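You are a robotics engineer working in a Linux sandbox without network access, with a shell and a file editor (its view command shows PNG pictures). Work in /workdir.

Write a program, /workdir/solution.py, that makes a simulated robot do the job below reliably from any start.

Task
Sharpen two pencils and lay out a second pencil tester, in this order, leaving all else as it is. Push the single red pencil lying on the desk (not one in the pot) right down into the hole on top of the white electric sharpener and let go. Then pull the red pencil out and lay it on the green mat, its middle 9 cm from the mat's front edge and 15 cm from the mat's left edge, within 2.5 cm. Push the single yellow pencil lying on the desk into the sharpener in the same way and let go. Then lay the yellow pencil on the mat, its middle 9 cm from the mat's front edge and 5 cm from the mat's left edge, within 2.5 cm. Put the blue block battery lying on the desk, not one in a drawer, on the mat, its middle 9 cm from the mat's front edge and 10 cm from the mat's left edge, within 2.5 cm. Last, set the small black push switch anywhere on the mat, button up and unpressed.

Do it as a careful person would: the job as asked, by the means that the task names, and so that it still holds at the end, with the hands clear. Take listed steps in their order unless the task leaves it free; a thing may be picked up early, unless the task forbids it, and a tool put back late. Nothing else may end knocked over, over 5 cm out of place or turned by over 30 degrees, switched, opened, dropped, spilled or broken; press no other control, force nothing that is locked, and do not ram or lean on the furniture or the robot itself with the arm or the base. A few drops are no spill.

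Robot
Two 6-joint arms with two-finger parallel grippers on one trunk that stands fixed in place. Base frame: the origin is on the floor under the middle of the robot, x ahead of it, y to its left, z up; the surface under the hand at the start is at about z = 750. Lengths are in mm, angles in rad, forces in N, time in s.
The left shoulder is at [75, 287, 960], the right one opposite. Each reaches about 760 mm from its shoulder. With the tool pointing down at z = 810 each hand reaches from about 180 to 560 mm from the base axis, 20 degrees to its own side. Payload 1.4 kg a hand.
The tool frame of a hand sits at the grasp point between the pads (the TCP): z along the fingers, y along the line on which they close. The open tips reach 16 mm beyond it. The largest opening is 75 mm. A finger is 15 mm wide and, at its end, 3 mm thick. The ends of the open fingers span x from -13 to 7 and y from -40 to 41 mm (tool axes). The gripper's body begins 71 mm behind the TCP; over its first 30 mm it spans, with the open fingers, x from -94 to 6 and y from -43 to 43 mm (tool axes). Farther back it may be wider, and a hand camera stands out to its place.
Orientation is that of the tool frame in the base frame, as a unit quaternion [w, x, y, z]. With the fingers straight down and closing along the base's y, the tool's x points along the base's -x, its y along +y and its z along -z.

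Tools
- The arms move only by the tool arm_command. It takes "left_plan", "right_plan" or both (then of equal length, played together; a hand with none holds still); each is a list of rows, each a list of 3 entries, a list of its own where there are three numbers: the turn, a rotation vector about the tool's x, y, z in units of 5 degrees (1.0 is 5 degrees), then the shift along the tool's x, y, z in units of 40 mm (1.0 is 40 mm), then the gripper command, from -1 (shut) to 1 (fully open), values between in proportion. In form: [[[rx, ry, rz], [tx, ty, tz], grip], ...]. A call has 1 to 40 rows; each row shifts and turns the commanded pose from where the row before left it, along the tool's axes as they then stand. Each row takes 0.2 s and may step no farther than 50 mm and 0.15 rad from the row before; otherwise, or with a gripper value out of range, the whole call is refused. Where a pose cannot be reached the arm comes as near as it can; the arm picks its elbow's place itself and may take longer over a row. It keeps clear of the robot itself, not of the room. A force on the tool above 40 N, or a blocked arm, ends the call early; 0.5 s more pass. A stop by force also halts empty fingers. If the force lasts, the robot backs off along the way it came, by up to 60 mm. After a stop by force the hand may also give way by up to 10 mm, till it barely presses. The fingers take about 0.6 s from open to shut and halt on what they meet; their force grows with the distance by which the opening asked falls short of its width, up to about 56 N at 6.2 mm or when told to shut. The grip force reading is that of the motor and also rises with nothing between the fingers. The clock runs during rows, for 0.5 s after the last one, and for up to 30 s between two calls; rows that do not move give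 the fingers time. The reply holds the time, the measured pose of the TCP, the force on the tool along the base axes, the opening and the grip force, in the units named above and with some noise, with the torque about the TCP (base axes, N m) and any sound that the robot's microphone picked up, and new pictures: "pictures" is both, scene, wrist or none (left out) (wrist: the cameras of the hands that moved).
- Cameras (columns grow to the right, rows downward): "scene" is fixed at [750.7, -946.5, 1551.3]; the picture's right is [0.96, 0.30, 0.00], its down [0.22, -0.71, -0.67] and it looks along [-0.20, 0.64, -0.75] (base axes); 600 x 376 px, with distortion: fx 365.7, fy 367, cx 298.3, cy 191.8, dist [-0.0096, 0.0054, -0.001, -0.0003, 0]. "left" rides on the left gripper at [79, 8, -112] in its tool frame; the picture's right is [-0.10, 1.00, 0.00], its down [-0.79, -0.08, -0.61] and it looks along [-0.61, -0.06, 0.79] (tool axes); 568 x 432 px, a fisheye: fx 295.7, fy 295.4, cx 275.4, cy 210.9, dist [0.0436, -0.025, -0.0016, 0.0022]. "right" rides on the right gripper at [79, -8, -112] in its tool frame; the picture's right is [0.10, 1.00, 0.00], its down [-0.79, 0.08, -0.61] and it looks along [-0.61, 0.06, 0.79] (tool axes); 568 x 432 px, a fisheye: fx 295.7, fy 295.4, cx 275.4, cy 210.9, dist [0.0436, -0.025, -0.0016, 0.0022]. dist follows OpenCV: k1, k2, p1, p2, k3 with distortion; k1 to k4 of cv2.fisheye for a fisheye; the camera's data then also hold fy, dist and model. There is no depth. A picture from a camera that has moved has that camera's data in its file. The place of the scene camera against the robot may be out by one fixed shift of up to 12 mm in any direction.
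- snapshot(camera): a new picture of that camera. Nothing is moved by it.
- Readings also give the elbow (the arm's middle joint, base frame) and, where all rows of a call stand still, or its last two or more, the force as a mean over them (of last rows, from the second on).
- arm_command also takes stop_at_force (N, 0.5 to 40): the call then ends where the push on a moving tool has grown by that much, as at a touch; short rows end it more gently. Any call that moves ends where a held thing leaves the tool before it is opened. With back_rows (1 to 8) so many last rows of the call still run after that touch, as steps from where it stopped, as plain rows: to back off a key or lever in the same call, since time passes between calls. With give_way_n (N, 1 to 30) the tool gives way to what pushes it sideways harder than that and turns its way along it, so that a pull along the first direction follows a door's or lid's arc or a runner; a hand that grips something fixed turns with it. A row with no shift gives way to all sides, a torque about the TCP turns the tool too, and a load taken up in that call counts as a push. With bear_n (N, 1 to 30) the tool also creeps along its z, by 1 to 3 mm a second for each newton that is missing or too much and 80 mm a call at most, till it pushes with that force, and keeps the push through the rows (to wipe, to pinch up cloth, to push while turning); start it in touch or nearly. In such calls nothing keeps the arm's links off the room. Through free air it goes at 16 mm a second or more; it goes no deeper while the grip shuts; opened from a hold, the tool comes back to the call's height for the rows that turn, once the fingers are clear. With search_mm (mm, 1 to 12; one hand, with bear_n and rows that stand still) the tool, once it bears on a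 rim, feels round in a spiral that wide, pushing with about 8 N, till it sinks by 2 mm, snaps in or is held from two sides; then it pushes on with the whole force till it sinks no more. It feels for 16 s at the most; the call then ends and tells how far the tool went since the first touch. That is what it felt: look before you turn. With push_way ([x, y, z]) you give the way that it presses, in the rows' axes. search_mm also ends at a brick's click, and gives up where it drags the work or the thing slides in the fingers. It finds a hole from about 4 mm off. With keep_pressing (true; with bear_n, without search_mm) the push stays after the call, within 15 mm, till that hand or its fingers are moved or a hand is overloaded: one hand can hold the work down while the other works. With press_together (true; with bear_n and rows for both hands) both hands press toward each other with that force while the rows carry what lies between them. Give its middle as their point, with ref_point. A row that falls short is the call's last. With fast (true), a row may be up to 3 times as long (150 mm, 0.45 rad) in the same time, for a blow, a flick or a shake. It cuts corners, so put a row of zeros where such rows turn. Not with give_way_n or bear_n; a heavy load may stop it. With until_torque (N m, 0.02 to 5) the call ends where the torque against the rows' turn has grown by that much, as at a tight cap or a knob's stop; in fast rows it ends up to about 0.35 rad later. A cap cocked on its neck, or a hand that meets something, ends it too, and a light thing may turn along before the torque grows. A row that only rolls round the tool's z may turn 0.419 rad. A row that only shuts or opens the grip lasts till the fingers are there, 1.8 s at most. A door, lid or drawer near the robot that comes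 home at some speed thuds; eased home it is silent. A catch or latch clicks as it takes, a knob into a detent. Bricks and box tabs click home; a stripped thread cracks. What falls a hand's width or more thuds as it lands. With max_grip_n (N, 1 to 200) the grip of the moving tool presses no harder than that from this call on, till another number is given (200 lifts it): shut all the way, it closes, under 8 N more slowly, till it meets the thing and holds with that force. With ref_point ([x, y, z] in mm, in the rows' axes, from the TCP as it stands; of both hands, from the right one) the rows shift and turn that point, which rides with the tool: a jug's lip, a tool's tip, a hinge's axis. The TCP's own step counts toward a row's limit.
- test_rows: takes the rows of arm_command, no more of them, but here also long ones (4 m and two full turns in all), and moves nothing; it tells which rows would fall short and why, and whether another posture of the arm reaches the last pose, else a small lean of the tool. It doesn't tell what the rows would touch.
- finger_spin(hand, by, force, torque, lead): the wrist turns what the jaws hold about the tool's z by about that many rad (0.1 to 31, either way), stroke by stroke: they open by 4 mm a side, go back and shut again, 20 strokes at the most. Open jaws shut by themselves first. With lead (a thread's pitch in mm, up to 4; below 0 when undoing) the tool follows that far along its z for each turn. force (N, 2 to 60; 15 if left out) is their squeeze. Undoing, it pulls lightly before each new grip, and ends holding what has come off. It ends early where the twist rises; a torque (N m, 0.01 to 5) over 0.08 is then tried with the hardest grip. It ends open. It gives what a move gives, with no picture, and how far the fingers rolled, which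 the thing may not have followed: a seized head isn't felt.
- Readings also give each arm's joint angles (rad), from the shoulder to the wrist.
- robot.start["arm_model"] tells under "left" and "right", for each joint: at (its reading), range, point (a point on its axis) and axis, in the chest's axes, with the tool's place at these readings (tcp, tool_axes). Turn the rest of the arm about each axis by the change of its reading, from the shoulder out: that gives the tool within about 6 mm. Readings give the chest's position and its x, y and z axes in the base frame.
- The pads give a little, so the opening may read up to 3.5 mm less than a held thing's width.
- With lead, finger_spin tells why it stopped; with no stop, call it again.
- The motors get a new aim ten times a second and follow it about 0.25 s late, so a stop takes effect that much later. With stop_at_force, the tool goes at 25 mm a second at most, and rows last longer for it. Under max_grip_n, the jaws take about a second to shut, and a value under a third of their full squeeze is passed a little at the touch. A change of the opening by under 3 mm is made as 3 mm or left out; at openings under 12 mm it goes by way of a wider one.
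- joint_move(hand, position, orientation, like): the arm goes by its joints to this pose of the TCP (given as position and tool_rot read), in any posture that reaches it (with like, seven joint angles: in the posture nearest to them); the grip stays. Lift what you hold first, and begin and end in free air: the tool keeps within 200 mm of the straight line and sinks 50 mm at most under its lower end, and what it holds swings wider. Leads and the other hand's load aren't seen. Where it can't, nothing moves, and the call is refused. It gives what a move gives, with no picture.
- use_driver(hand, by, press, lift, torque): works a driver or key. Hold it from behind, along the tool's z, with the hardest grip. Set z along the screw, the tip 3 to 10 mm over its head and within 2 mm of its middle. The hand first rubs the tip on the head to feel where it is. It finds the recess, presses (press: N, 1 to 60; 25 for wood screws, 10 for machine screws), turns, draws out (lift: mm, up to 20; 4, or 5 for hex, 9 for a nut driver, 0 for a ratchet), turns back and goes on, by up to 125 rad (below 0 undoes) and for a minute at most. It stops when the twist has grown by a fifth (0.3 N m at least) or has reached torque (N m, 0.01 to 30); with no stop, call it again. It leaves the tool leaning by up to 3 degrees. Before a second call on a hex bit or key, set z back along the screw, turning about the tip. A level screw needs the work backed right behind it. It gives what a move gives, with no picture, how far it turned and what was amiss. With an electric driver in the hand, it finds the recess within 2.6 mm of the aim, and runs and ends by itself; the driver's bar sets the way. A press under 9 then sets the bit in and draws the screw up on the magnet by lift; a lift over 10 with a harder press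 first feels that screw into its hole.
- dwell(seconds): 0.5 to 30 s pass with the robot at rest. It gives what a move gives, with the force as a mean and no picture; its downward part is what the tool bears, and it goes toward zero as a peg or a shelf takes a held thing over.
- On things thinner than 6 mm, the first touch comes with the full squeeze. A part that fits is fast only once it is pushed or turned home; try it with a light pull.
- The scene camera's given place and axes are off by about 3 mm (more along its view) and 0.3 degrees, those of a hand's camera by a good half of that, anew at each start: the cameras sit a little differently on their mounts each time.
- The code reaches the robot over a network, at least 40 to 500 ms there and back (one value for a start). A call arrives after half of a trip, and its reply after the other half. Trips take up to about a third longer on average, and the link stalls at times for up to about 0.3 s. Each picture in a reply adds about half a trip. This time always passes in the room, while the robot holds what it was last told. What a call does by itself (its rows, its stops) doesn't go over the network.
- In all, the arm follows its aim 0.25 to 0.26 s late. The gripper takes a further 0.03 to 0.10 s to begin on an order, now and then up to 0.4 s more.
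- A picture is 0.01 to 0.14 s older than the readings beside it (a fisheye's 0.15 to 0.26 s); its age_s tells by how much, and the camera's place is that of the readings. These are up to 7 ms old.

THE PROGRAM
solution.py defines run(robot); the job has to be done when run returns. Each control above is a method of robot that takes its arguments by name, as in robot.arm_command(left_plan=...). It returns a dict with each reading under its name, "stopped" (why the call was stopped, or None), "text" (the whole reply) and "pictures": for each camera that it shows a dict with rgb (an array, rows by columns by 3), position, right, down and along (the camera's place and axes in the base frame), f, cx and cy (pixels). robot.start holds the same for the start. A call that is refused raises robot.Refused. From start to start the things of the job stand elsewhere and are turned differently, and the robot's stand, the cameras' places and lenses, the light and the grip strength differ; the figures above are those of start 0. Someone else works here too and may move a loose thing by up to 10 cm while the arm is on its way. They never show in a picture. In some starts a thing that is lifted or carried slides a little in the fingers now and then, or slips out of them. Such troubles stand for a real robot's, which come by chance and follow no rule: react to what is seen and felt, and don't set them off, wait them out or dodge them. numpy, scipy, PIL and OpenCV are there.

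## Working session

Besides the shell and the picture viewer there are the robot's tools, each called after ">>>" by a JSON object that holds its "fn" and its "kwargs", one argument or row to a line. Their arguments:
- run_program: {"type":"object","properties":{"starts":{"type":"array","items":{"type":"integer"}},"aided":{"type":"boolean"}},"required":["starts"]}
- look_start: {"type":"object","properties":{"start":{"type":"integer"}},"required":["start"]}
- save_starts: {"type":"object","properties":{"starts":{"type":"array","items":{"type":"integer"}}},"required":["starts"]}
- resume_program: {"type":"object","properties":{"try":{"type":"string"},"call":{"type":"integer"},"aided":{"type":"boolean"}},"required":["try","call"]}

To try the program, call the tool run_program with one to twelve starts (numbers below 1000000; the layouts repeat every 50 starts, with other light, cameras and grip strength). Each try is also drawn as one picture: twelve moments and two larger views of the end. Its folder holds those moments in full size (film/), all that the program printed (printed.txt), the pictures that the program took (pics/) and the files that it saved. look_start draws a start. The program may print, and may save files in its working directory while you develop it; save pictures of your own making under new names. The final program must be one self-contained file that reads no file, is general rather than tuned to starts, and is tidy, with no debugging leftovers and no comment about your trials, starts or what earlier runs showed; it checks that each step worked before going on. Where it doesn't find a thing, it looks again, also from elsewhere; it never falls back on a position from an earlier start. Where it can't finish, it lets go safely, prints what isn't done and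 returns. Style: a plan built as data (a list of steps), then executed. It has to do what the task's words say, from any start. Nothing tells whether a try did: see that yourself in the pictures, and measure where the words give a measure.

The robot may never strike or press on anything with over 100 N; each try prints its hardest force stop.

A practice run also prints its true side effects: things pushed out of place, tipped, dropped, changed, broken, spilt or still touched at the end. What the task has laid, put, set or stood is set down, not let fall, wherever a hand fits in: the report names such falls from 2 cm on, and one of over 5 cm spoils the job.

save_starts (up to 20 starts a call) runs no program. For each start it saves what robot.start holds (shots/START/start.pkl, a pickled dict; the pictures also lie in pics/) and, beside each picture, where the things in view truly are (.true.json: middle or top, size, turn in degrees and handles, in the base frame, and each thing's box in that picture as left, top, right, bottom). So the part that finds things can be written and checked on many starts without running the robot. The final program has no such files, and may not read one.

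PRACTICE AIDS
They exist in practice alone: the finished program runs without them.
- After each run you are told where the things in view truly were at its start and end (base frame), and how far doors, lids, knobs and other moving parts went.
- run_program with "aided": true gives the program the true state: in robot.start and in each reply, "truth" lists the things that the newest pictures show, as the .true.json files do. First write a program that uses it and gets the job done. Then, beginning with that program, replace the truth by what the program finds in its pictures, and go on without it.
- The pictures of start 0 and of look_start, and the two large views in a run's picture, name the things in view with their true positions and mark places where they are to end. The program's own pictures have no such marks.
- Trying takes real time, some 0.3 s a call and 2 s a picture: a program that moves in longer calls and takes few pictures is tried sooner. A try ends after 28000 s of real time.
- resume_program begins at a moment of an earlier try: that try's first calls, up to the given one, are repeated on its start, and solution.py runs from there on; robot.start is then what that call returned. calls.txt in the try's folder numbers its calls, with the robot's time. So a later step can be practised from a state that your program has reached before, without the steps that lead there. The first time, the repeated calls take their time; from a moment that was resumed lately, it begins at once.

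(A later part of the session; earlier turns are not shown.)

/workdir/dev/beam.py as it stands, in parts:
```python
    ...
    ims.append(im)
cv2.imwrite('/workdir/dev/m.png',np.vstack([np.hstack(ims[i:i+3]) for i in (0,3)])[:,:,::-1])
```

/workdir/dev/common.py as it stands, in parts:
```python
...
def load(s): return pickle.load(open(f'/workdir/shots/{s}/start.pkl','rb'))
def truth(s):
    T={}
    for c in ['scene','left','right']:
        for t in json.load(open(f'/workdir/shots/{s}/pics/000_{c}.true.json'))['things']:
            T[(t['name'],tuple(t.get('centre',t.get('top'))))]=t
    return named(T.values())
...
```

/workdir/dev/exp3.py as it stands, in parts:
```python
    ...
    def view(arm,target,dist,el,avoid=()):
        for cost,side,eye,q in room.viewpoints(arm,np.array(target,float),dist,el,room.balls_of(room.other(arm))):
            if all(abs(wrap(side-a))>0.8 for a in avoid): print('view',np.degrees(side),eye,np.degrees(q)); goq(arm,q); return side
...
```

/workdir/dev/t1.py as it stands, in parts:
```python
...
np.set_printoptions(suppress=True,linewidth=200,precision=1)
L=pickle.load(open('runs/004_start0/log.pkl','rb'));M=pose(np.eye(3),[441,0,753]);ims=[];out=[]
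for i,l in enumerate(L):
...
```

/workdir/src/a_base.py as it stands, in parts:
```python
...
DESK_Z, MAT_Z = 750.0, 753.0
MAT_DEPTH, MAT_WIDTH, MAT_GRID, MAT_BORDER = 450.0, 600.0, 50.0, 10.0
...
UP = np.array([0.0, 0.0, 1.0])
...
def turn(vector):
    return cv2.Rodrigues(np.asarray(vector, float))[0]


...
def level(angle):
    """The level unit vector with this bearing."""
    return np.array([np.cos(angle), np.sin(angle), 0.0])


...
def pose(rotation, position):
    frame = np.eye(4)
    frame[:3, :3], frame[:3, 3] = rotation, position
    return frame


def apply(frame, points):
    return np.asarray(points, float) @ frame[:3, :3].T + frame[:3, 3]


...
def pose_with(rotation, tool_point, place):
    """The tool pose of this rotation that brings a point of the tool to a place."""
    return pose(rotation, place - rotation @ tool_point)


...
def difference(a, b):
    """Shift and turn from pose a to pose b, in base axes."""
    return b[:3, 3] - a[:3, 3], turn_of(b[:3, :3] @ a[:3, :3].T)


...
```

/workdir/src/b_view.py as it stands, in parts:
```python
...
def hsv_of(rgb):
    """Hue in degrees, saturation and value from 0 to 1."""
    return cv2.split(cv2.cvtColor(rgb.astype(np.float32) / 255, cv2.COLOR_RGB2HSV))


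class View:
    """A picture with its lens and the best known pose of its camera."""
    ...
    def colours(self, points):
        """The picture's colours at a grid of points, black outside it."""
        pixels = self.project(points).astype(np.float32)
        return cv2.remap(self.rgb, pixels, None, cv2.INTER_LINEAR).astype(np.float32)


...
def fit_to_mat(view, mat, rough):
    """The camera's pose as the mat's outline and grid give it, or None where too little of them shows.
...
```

>>> {"fn": "run_program", "kwargs": {
  "starts": [0],
  "aided": true
}}

```text
start 0: the program crashed; ended at 108 s after 68 calls; force stops 0; side effects: blunt pencil is still touched; picture: runs/007_start0/film.png
truly, at the start (base frame, mm): blunt pencil middle [349.0, -32.0, 753.0], turned 0.0 degrees; sharpener hole top [490.0, 170.0, 810.0], turned -90.0 degrees; craft mat middle [666.0, -300.0, 751.0], turned -90.0 degrees; blunt pencil middle [310.0, 4.0, 753.0], turned 180.0 degrees; block battery middle [374.0, -100.0, 759.0], turned -90.0 degrees; push switch middle [307.0, -82.0, 753.0], turned -83.0 degrees; electric pencil sharpener middle [490.0, 170.0, 798.0], turned -90.0 degrees; shavings drawer middle [475.0, 170.0, 764.0], slid to 0.0 (shut 0.0, open 48.0); beech block middle [403.0, 311.0, 754.0], turned -103.0 degrees; acrylic bar middle [437.0, 294.0, 752.0], turned -88.0 degrees; glued pencil middle [627.0, -218.0, 762.0], turned 9.0 degrees; glued pencil middle [631.0, -252.0, 762.0], turned 9.0 degrees; release card middle [501.0, -480.0, 753.0], turned -87.0 degrees; steel bar middle [471.0, 318.0, 752.0], turned -96.0 degrees; taped battery middle [644.0, -232.0, 762.0], turned -81.0 degrees; copper strip middle [505.0, 300.0,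 751.0], turned -81.0 degrees
truly, at the end (base frame, mm): blunt pencil middle [492.0, 174.0, 989.0], turned -78.0 degrees; sharpener hole top [490.0, 170.0, 810.0], turned -90.0 degrees; craft mat middle [666.0, -300.0, 751.0], turned -90.0 degrees; blunt pencil middle [310.0, 4.0, 753.0], turned 180.0 degrees; block battery middle [374.0, -100.0, 759.0], turned -90.0 degrees; push switch middle [307.0, -82.0, 753.0], turned -83.0 degrees; electric pencil sharpener middle [490.0, 170.0, 798.0], turned -90.0 degrees; shavings drawer middle [475.0, 170.0, 764.0], slid to 0.0 (shut 0.0, open 48.0); copper strip middle [505.0, 300.0, 751.0], turned -81.0 degrees; acrylic bar middle [437.0, 294.0, 752.0], turned -88.0 degrees; steel bar middle [471.0, 318.0, 752.0], turned -96.0 degrees; beech block middle [403.0, 311.0, 754.0], turned -103.0 degrees; sharpener cord middle [658.0, 177.0, 763.0]; block battery middle [700.0, 85.0, 774.0], turned -105.0 degrees; glass test dish middle [445.0, 420.0, 765.0], turned -90.0 degrees; top right parts cabinet drawer middle [787.0, 354.0, 984.0], slid to 0.0 (shut 0.0, open 125.0)
truly, parts that move: shavings drawer slides from 0 (shut) to 48 (open) mm: 0 at the start, 0 to 0 on the way, 0 at the end; tester button slides from 0 (shut) to 2 (open) mm: -0 at the start, -0 to -0 on the way, -0 at the end; push switch button slides from 0 (shut) to 2 (open) mm: -0 at the start, -0 to -0 on the way, -0 at the end; top right parts cabinet drawer slides from 0 (shut) to 125 (open) mm: 0 at the start, 0 to 0 on the way, 0 at the end; middle right parts cabinet drawer slides from 0 (shut) to 125 (open) mm: 0 at the start, 0 to 0 on the way, 0 at the end; sharpener power switch turns from -10 (shut) to 10 (open) degrees: 10 at the start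, 10 to 10 on the way, 10 at the end; lamp button slides from 0 (shut) to 3 (open) mm: -0 at the start, -0 to -0 on the way, -0 at the end
52, 1.59] []
in -31 [  1.1   0.8 -31.5] [-0.8, 1.0, 2.11] []
in -37 [  0.4   0.5 -36.4] [-2.03, -0.56, 1.79] []
in -42 [  1.5  -0.2 -37.1] [-3.93, -0.86, 4.51] []
in -47 [  1.9  -0.8 -37.6] [-2.3, 1.36, 5.97] []
bottom right pred err [-0.5  0.5 -0.2] [-0.1  0.   0. ] [0.8 0.6 0.9]
    [('red', [490.0, 171.0, 879.0], -70.0, 92), ('sharp', [490.0, 170.0, 798.0], -90.0, 0)]
h: 74.9
right_finger_force: 0.0
right_joint angles: [0.981, 0.592, 0.0, 1.199, 0.695, 2.005, 1.614]
right_elbow: [153.0, -160.8, 1178.9]
left joints allow a turn about the tool's z of: [4.014, -0.175]
chest position: [-0.1, -0.0, 960.1]
chest axes: [[1.0, 0.0, 0.0], [0.0, 1.0, 0.0], [0.0, 0.0, 1.0]]
-3.52, -1.02]
right_torque: [0.03, 0.03, 0.1]
right_gripper_width: 74.9
right_finger_force: 0.0
right_joint angles: [0.981, 0.592, 0.0, 1.197, 0.695, 2.005, 1.614]
right_elbow: [153.0, -160.8, 1178.9]
chest position: [-0.1, -0.0, 960.1]
chest axes: [[1.0, 0.0, 0.0], [0.0, 1.0, 0.0], [0.0, 0.0, 1.0]]
free right pred err [-0.1  0.1  0. ] [-0.   0.   0.1] [0.8 0.6 0.9]
    [('red', [488.0, 173.0, 879.0], -61.0, 95), ('sharp', [490.0, 170.0, 798.0], -90.0, 0)]
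free left pred err [-1.5 -1.5 -0.5] [-0.1 -0.2 -0.5] [0.6 0.5 0.7]
width 6.5
out 10 [ -0.3  -0.8 -31.7] [2.69, 1.12, -3.26]
out 20 [  0.5  -0.8 -17.2] [-0.11, -0.6, -2.77]
out 30 [-0.3 -1.4 -7.9] [0.19, -0.43, -2.76]
out 45 [ 1.1 -0.8  8.6] [0.23, 0.73, -2.61]
out 70 [ 0.8 -0.3 32. ] [-0.27, -0.79, -2.69]
out right pred err [-0.1  0.1  0.3] [-0.   0.   0.1] [0.8 0.6 0.9]
    [('red', [490.0, 173.0, 947.0], -86.0, 95), ('sharp', [490.0, 170.0, 798.0], -90.0, 0)]
in hand [-13.9   1.6  14.2]
way 1 49.07593747306245
AttributeError: 'NoneType' object has no attribute 'degrees'

The above exception was the direct cause of the following exception:

Traceback (most recent call last):
  File "solution.py", line 623, in run
    go(L,shifted(P,UP*200)); L.glide(shifted(P,UP*15)); L.settle(shifted(P,UP*15),within=(3,3,3)); look(L,'preput')
    ~~^^^^^^^^^^^^^^^^^^^^^
  File "solution.py", line 578, in go
    q=arm.joints_for(B); assert arm.slack(q)>0,np.degrees(q); goq(arm,q)
                                               ~~~~~~~~~~^^^
TypeError: loop of ufunc does not support argument 0 of type NoneType which has no callable degrees method
```

```bash
cd /workdir && head -64 runs/007_start0/printed.txt | cut -c1-150; cat > dev/pics.py <<'E'
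import sys,pickle,cv2,numpy as np
L=pickle.load(open(sys.argv[1]+'/log.pkl','rb'))
sel=[int(a) for a in sys.argv[2:]] or range(len(L))
ims=[]
for i in sel:
    im=L[i]['pic']['rgb'].copy(); im=cv2.resize(im,(568,432)) if im.shape[0]!=432 else im
    cv2.putText(im,f"{i} {L[i]['side']} {L[i]['tag']}",(5,20),0,.7,(255,255,0),2); ims.append(im)
while len(ims)%3: ims.append(ims[0]*0)
cv2.imwrite('/workdir/dev/m.png',np.vstack([np.hstack(ims[i:i+3]) for i in range(0,len(ims),3)])[:,:,::-1])
E
python3 dev/pics.py runs/007_start0 6 7 8 10 11 12 13 16 17
```

```text
way 1 44.19473618657172
view 210.00000000000003 [ 378.8 -160.   995.5] [13.4 36.7 76.5 53.3 73.4 27.2]
way 1 92.10111922792396
cal right pred err [  3.9 -15.2   1.7] [-0.   1.2  4.3] [0.2 0.2 0.2]
view 270.0 [ 500.  -230.   995.5] [-6.3 52.1 76.  56.7 44.5 84.9]
way 1 72.14416247406655
cal right pred err [1.7 3.4 2.1] [ 0.4 -0.4  0.3] [0.2 0.2 0.2]
view 150.0 [378.8 -20.  995.5] [ 26.1  21.1 100.1  36.1  98.2 101.2]
way 1 159.71046134689453
cal right pred err [-1.9  2.4 -1.4] [-0.1  0.2  0.2] [0.2 0.2 0.3]
way 1 49.09022026292348
view 119.99999999999999 [430.   31.2 995.5] [ 49.8  48.5  58.2  53.9  98.8 -53.5]
way 1 169.56532270126675
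cal left pred err [ 2.9 -2.6 -1. ] [ 0.9 -1.3 -2. ] [0.2 0.2 0.3]
view 195.0 [ 364.8 -126.2  995.5] [ 67.3  56.5  67.5  48.6 135.8 -98.7]
way 1 79.91650118015012
cal left pred err [ 3.8  0.8 -1.4] [0.3 0.1 0.3] [0.2 0.3 0.2]
cal left pred err [ 0.2  0.  -0. ] [ 0. -0.  0.] [0.2 0.3 0.2]
way 1 123.35078622490192
hover left pred err [-3.1 -0.8  0. ] [ 0.2 -0.3 -0. ] [0.4 0.5 0.5]
settle True 39.0
low left pred err [ 2.7  0.9 -0.2] [-0.1  0.1 -0.1] [0.9 1.  0.7]
down 3 [-0.2  1.3  2.1] [0.35, 0.15, 2.02]
down 0 [-0.9  0.5 -0.6] [-1.31, 1.87, 2.74]
down -3 [-0.7  0.5 -0.7] [-3.13, 4.3, 3.18]
down -6 [-0.8  0.5 -1.1] [-1.71, 3.06, 6.37]
down [-0.6  1.5 -0.7] [-3.02, 3.96, 2.13]
width 6.5 55.5
shut left pred err [ 3.   0.1 -0.5] [-0.1  0.2 -0.4] [1.9 1.2 1.1]
    [('red', [349.0, -32.0, 754.0], 0.0, 0)]
lifted left pred err [ 0.2  0.9 -0.8] [ 0.  -0.  -0.2] [1.  0.8 0.9]
    [('red', [347.0, -29.0, 810.0], 0.0, 0)]
width 6.5
in hand [-11.7   0.1  14.5] [-78.3   0.1  32.4]
way 1 74.49932146606255
settle True 58.9
above left pred err [-1.1  0.9 -0.5] [0.1 0.3 0.1] [0.6 0.5 0.7]
view 239.99999999999997 [403.3  19.9 997.4] [28.9 50.5 65.7 21.2 51.2 70.2]
way 1 70.22494661199028
obsA right pred err [ 1.2 -2.3 -2.4] [-0.3  0.   0. ] [0.4 0.8 0.9]
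    [('red', [488.0, 170.0, 933.0], 172.0, 90)]
view 180.0 [ 273.3  170.  1031.3] [ 55.9  34.2  68.7  39.5 114.8  92.4]
way 2 123.7922941759461
obsB right pred err [-2.1  1.9 -2.4] [-0.2 -0.   0.2] [0.8 0.6 0.9]
    [('red', [488.0, 170.0, 934.0], -78.0, 90)]
pred mid [488.8 170.3 935.2]
tip [-79.4   0.9  32.9]
settle True 69.5
near right pred err [-0.6  0.8 -0.8] [-0.   0.   0.1] [0.8 0.6 0.9]
    [('red', [489.0, 170.0, 923.0], -99.0, 90)]
in -2 [ 0.1  0.8 -3.8] [-0.52, 0.77, 1.78] []
in -9 [ -1.3   0.5 -10.7] [-3.4, -2.38, 1.41] []
in right pred err [-0.8  0.1 -0.4] [ 0.  -0.   0.1] [0.8 0.6 0.9]
    [('red', [488.0, 170.0, 905.0], -175.0, 90), ('sharp', [490.0, 170.0, 798.0], -90.0, 0)]
in -16 [  1.6   0.6 -14.5] [-0.45, 0.69, 1.57] []
in -24 [  0.9   0.8 -23.9] [-0.68, -0.52, 1.59] []
in -31 [  1.1   0.8 -31.5] [-0.8, 1.0, 2.11] []
in -37 [  0.4   0.5 -36.4] [-2.03, -0.56, 1.79] []
in -42 [  1.5  -0.2 -37.1] [-3.93, -0.86, 4.51] []
in -47 [  1.9  -0.8 -37.6] [-2.3, 1.36, 5.97] []
bottom right pred err [-0.5  0.5 -0.2] [-0.1  0.   0. ] [0.8 0.6 0.9]
    [('red', [490.0, 171.0, 879.0], -70.0, 92), ('sharp', [490.0, 170.0, 798.0], -90.0, 0)]
h: 74.9
right_finger_force: 0.0
```

View /workdir/dev/m.png

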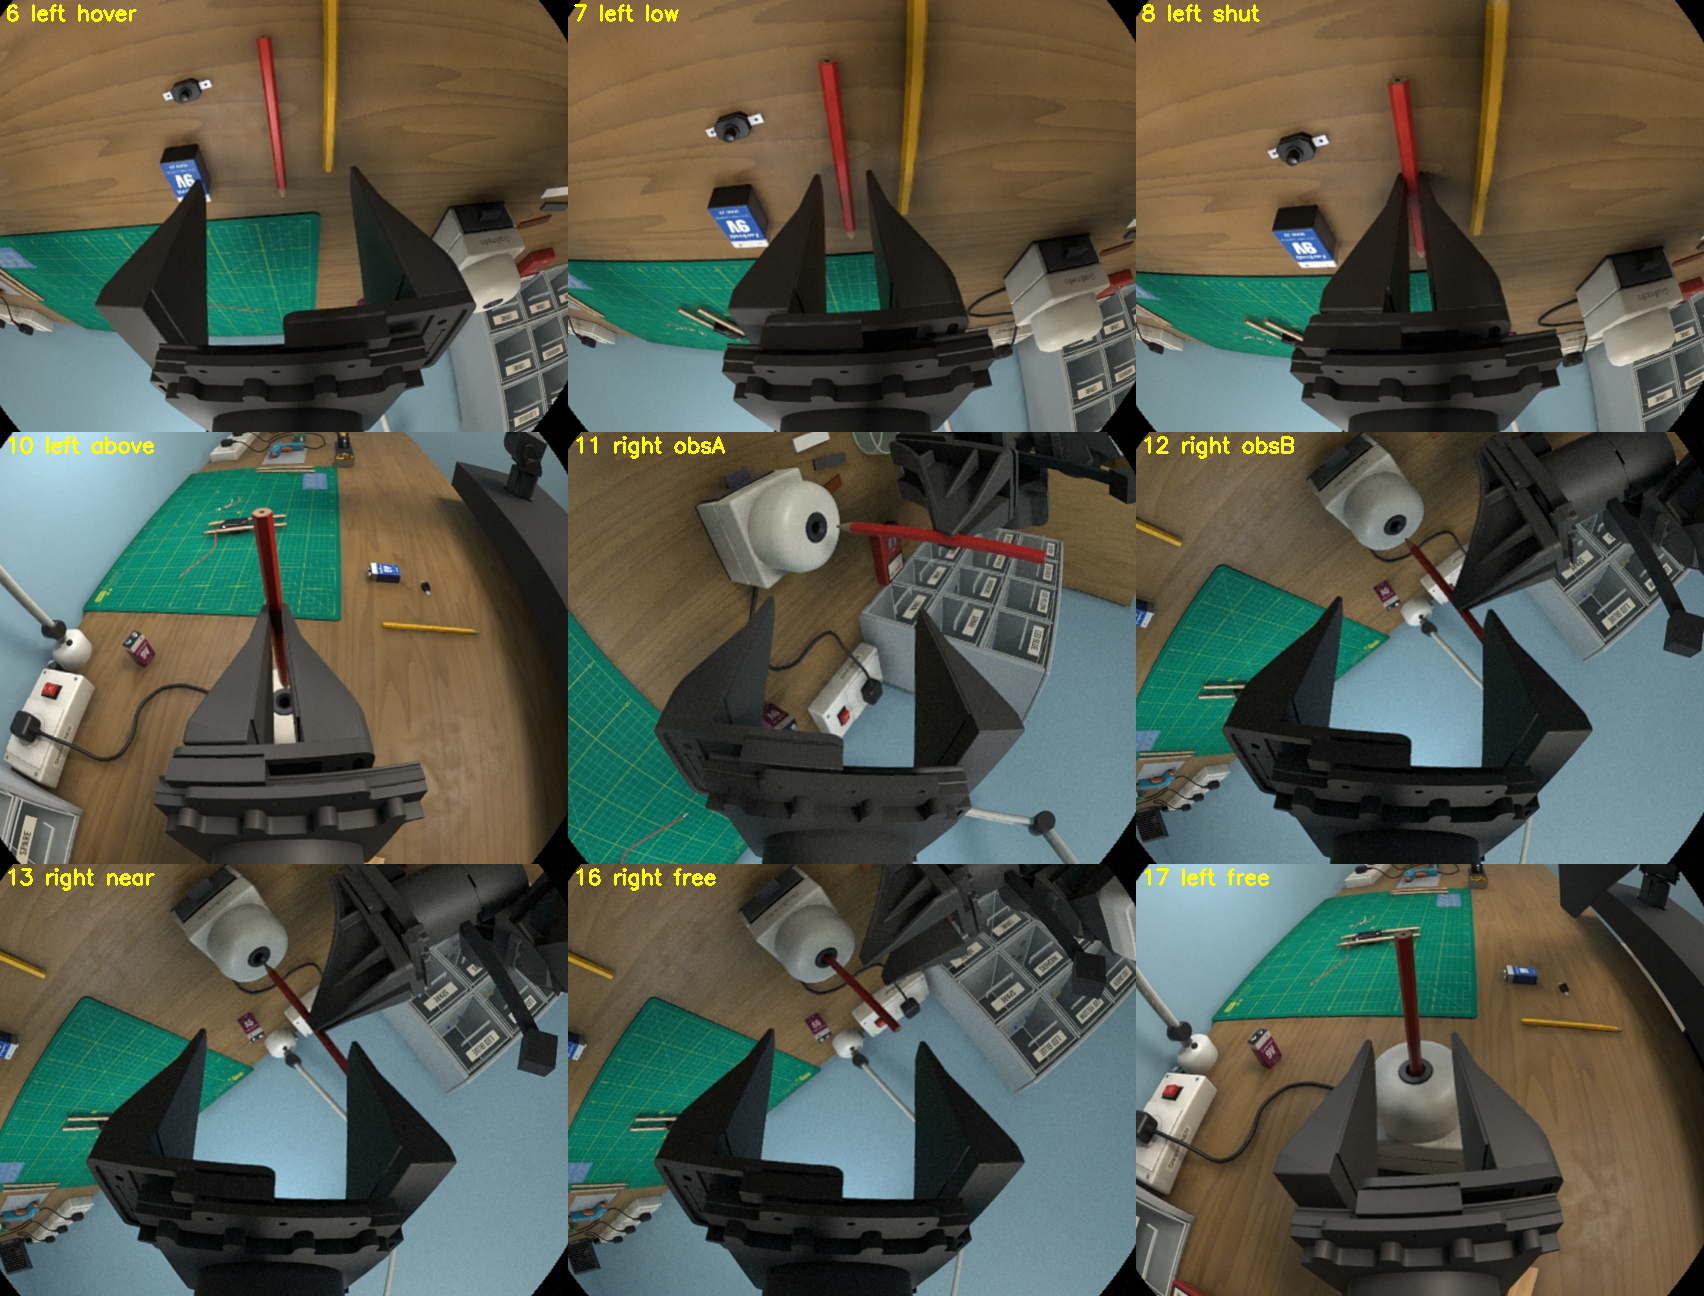

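```bash
cd /workdir && cat > src/c0_mat.py <<'E'
def ground_grid(frame, xs, ys):
    """Points of a frame's own plane; rows run along its x, columns along its y."""
    x, y = np.meshgrid(xs, ys, indexing="ij")
    return apply(frame, np.stack([x, y, np.zeros_like(x)], axis=-1))


def find_mat(view):
    """The mat's frame: the rectangle that covers the most green and the least wood, or None."""
    cell = 4.0
    span = np.arange(-700, 701, cell)
    hue, sat, val = hsv_of(view.colours(ground_grid(pose(np.eye(3), [550, 0, MAT_Z]), span, span)))
    green = (hue > 95) & (hue < 185) & (sat > 0.4) & (val > 0.14)
    wood = (hue > 12) & (hue < 55) & (sat > 0.15) & (val > 0.17)
    votes = (green - 1.0 * wood - 0.02).astype(np.float32)
    size, middle = (round(MAT_WIDTH / cell), round(MAT_DEPTH / cell)), (len(span) - 1) / 2

    def best_at(angle):
        twist = cv2.getRotationMatrix2D((middle, middle), -np.degrees(angle), 1)
        score = cv2.blur(cv2.warpAffine(votes, twist, votes.shape), size, borderType=cv2.BORDER_CONSTANT)
        row, col = np.unravel_index(score.argmax(), score.shape)
        return score[row, col], angle, np.array([span[row], span[col], 0]) - [cell / 2, cell / 2, 0]

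    angle = max((best_at(a) for a in np.radians(np.arange(-90, 90, 3))), key=lambda b: b[0])[1]
    score, angle, at = max((best_at(angle + a) for a in np.radians(np.arange(-3, 3, 0.25))), key=lambda b: b[0])
    if score < 0.4:
        return None
    centre = turn(UP * angle) @ at + [550, 0, MAT_Z]
    angle += np.pi * (level(angle) @ centre < 0)
    return pose_with(turn(UP * angle), np.array([MAT_DEPTH / 2, -MAT_WIDTH / 2, 0]), centre)


E
cat > dev/t3.py <<'E'
import sys,time,warnings; sys.path.insert(0,'/workdir/dev')
import common,pickle
exec(''.join(open(f'/workdir/src/{n}.py').read() for n in('a_base','b_view','c0_mat')))
np.set_printoptions(suppress=True,linewidth=200,precision=1)
out={};E=[]
for s in range(50):
    d=common.load(s);T=common.truth(s);a=np.radians(T['mat']['yaw']+90); M=pose(turn(UP*a),np.r_[T['mat']['centre'][:2],753]-225*level(a)+300*level(a+np.pi/2))
    F=find_mat(View(d['pictures']['scene']));sh,tw=difference(M,F);E.append([*sh[:2],np.degrees(tw[2])]);o=''
    for h in('left','right'):
        v=View(d['pictures'][h]);f=fit_to_mat(v,F,True)
        if f:
            P=M@np.linalg.inv(F)@f[0];out[s,h]=P;dd=difference(v.pose,P);o+=f' {h[0]} {dd[0]} {np.degrees(dd[1])}'
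        else: o+=f' {h[0]} NONE'
    if 'NONE' in o or s<6: print(s,np.array(E[-1]),o)
E=np.array(E);print(E.mean(0),E.std(0),abs(E).max(0))
D=np.array([np.r_[difference(View(common.load(s)['pictures'][h]).pose,P)] for (s,h),P in out.items()]);print(len(D),D[:,:3].std(0),abs(D[:,:3]).max(0),np.degrees(D[:,3:].std(0)),np.degrees(abs(D[:,3:]).max(0)))
pickle.dump(out,open('/workdir/dev/poses.pkl','wb'))
crops={k:[] for k in('switch','battery','red','yellow')}
for (s,h),P in out.items():
    v=View(common.load(s)['pictures'][h]);v.pose=P;T=common.truth(s)
    for k in crops:
        t=T[k];fr=pose(turn(UP*np.radians(t['yaw'])),np.r_[t['centre'][:2],t['foot_top_z'][1]-(3 if k!='battery' else 0)])
        if k in('red','yellow'): c=v.colours(ground_grid(fr,np.arange(-90,90,.75),np.arange(-12,12,.75)))
        else: c=v.colours(ground_grid(fr,np.arange(-36,36,.75),np.arange(-36,36,.75)))
        if (c.max(2)<40).mean()<.3: crops[k].append(c)
W=1728
def tile(cs,n):
    cs=cs[:n]; per=W//cs[0].shape[1]; cs=cs+[cs[0]*0]*(-len(cs)%per); return np.vstack([np.hstack(cs[i:i+per]) for i in range(0,len(cs),per)])
cv2.imwrite('/workdir/dev/m.png',np.vstack([tile(crops['switch'],72),tile(crops['battery'],54),tile(crops['red'],54),tile(crops['yellow'],54)])[:,:,::-1])
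E
python3 dev/t3.py
```

```text
0 [2. 6. 0.]  l [-3.1  2.4 -5. ] [ 0.1 -1.5 -2.2] r [ 5.9 -9.6  6.3] [1.  2.5 4.2]
1 [11.  14.9 -0.5]  l [-4.6 -1.1  0.5] [-2.2 -0.4  2.2] r NONE
2 [-3.  -4.2  0. ]  l [-0.1  3.3  0.5] [-0.2 -1.1  0.6] r [-6.6 -1.4 -1.4] [-0.  -2.4 -0.4]
3 [-6.  0.  0.]  l [ 6.6 -0.3 -0.6] [3.8 0.2 2.1] r [-0.2  1.4  1.3] [-0.1  0.1 -0.2]
4 [12.  8.  0.]  l [-0.4  5.  -1.6] [ 1.3 -0.2 -1.3] r NONE
5 [-10.  -2.   0.]  l [3.4 7.2 0.6] [ 1.6  0.9 -1.5] r [-4.   1.2 -0.1] [-0.1 -1.2  2.1]
6 [10. 34.  0.]  l NONE r NONE
17 [-17.2  -1.3   0. ]  l NONE r [-1.7  3.3  4.4] [ 0.   0.1 -3.2]
23 [-8.  8.  0.]  l [ 1.1  7.6 -1.2] [ 0.8 -0.2 -2.9] r NONE
30 [ -4. -10.   0.]  l [ 6.9 11.5  6.6] [-2.   3.1 -1.4] r NONE
34 [  2.3 -22.6  -0.8]  l [-2.1  2.3  0.3] [ 0.1 -0.3 -0.1] r NONE
35 [-4. -8.  0.]  l [2.6 3.7 0.5] [ 1.5  0.8 -1.4] r NONE
36 [ 5.  10.   0.5]  l [6.2 2.6 2.3] [0.9 2.3 2.2] r NONE
39 [5.9 4.2 0.2]  l NONE r [ 8.2 -0.   6. ] [-0.4  3.7 -0. ]
43 [0. 0. 0.]  l [ 1.1  7.5 -0.3] [ 4.4 -0.  -2.3] r NONE
45 [ 2. 10.  0.]  l [-7.4 -8.7 -3.9] [-0.9 -2.5  1.9] r NONE
46 [ 5.5 -7.   0. ]  l NONE r [ 5.5  3.2 -0. ] [-0.2  1.1 -1.1]
48 [ 0. -4.  0.]  l [4.8 8.9 1.2] [ 2.7  2.5 -0.7] r NONE
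[ 0.3  3.7 -0. ] [ 8.  10.2  0.2] [17.2 34.   0.8]
85 [4.9 5.  3.5] [11.9 13.2 10.9] [1.5 2.  2.6] [4.4 6.9 6.9][ WARN:0@15.977] global loadsave.cpp:1063 imwrite_ Unsupported depth image for selected encoder is fallbacked to CV_8U.
```

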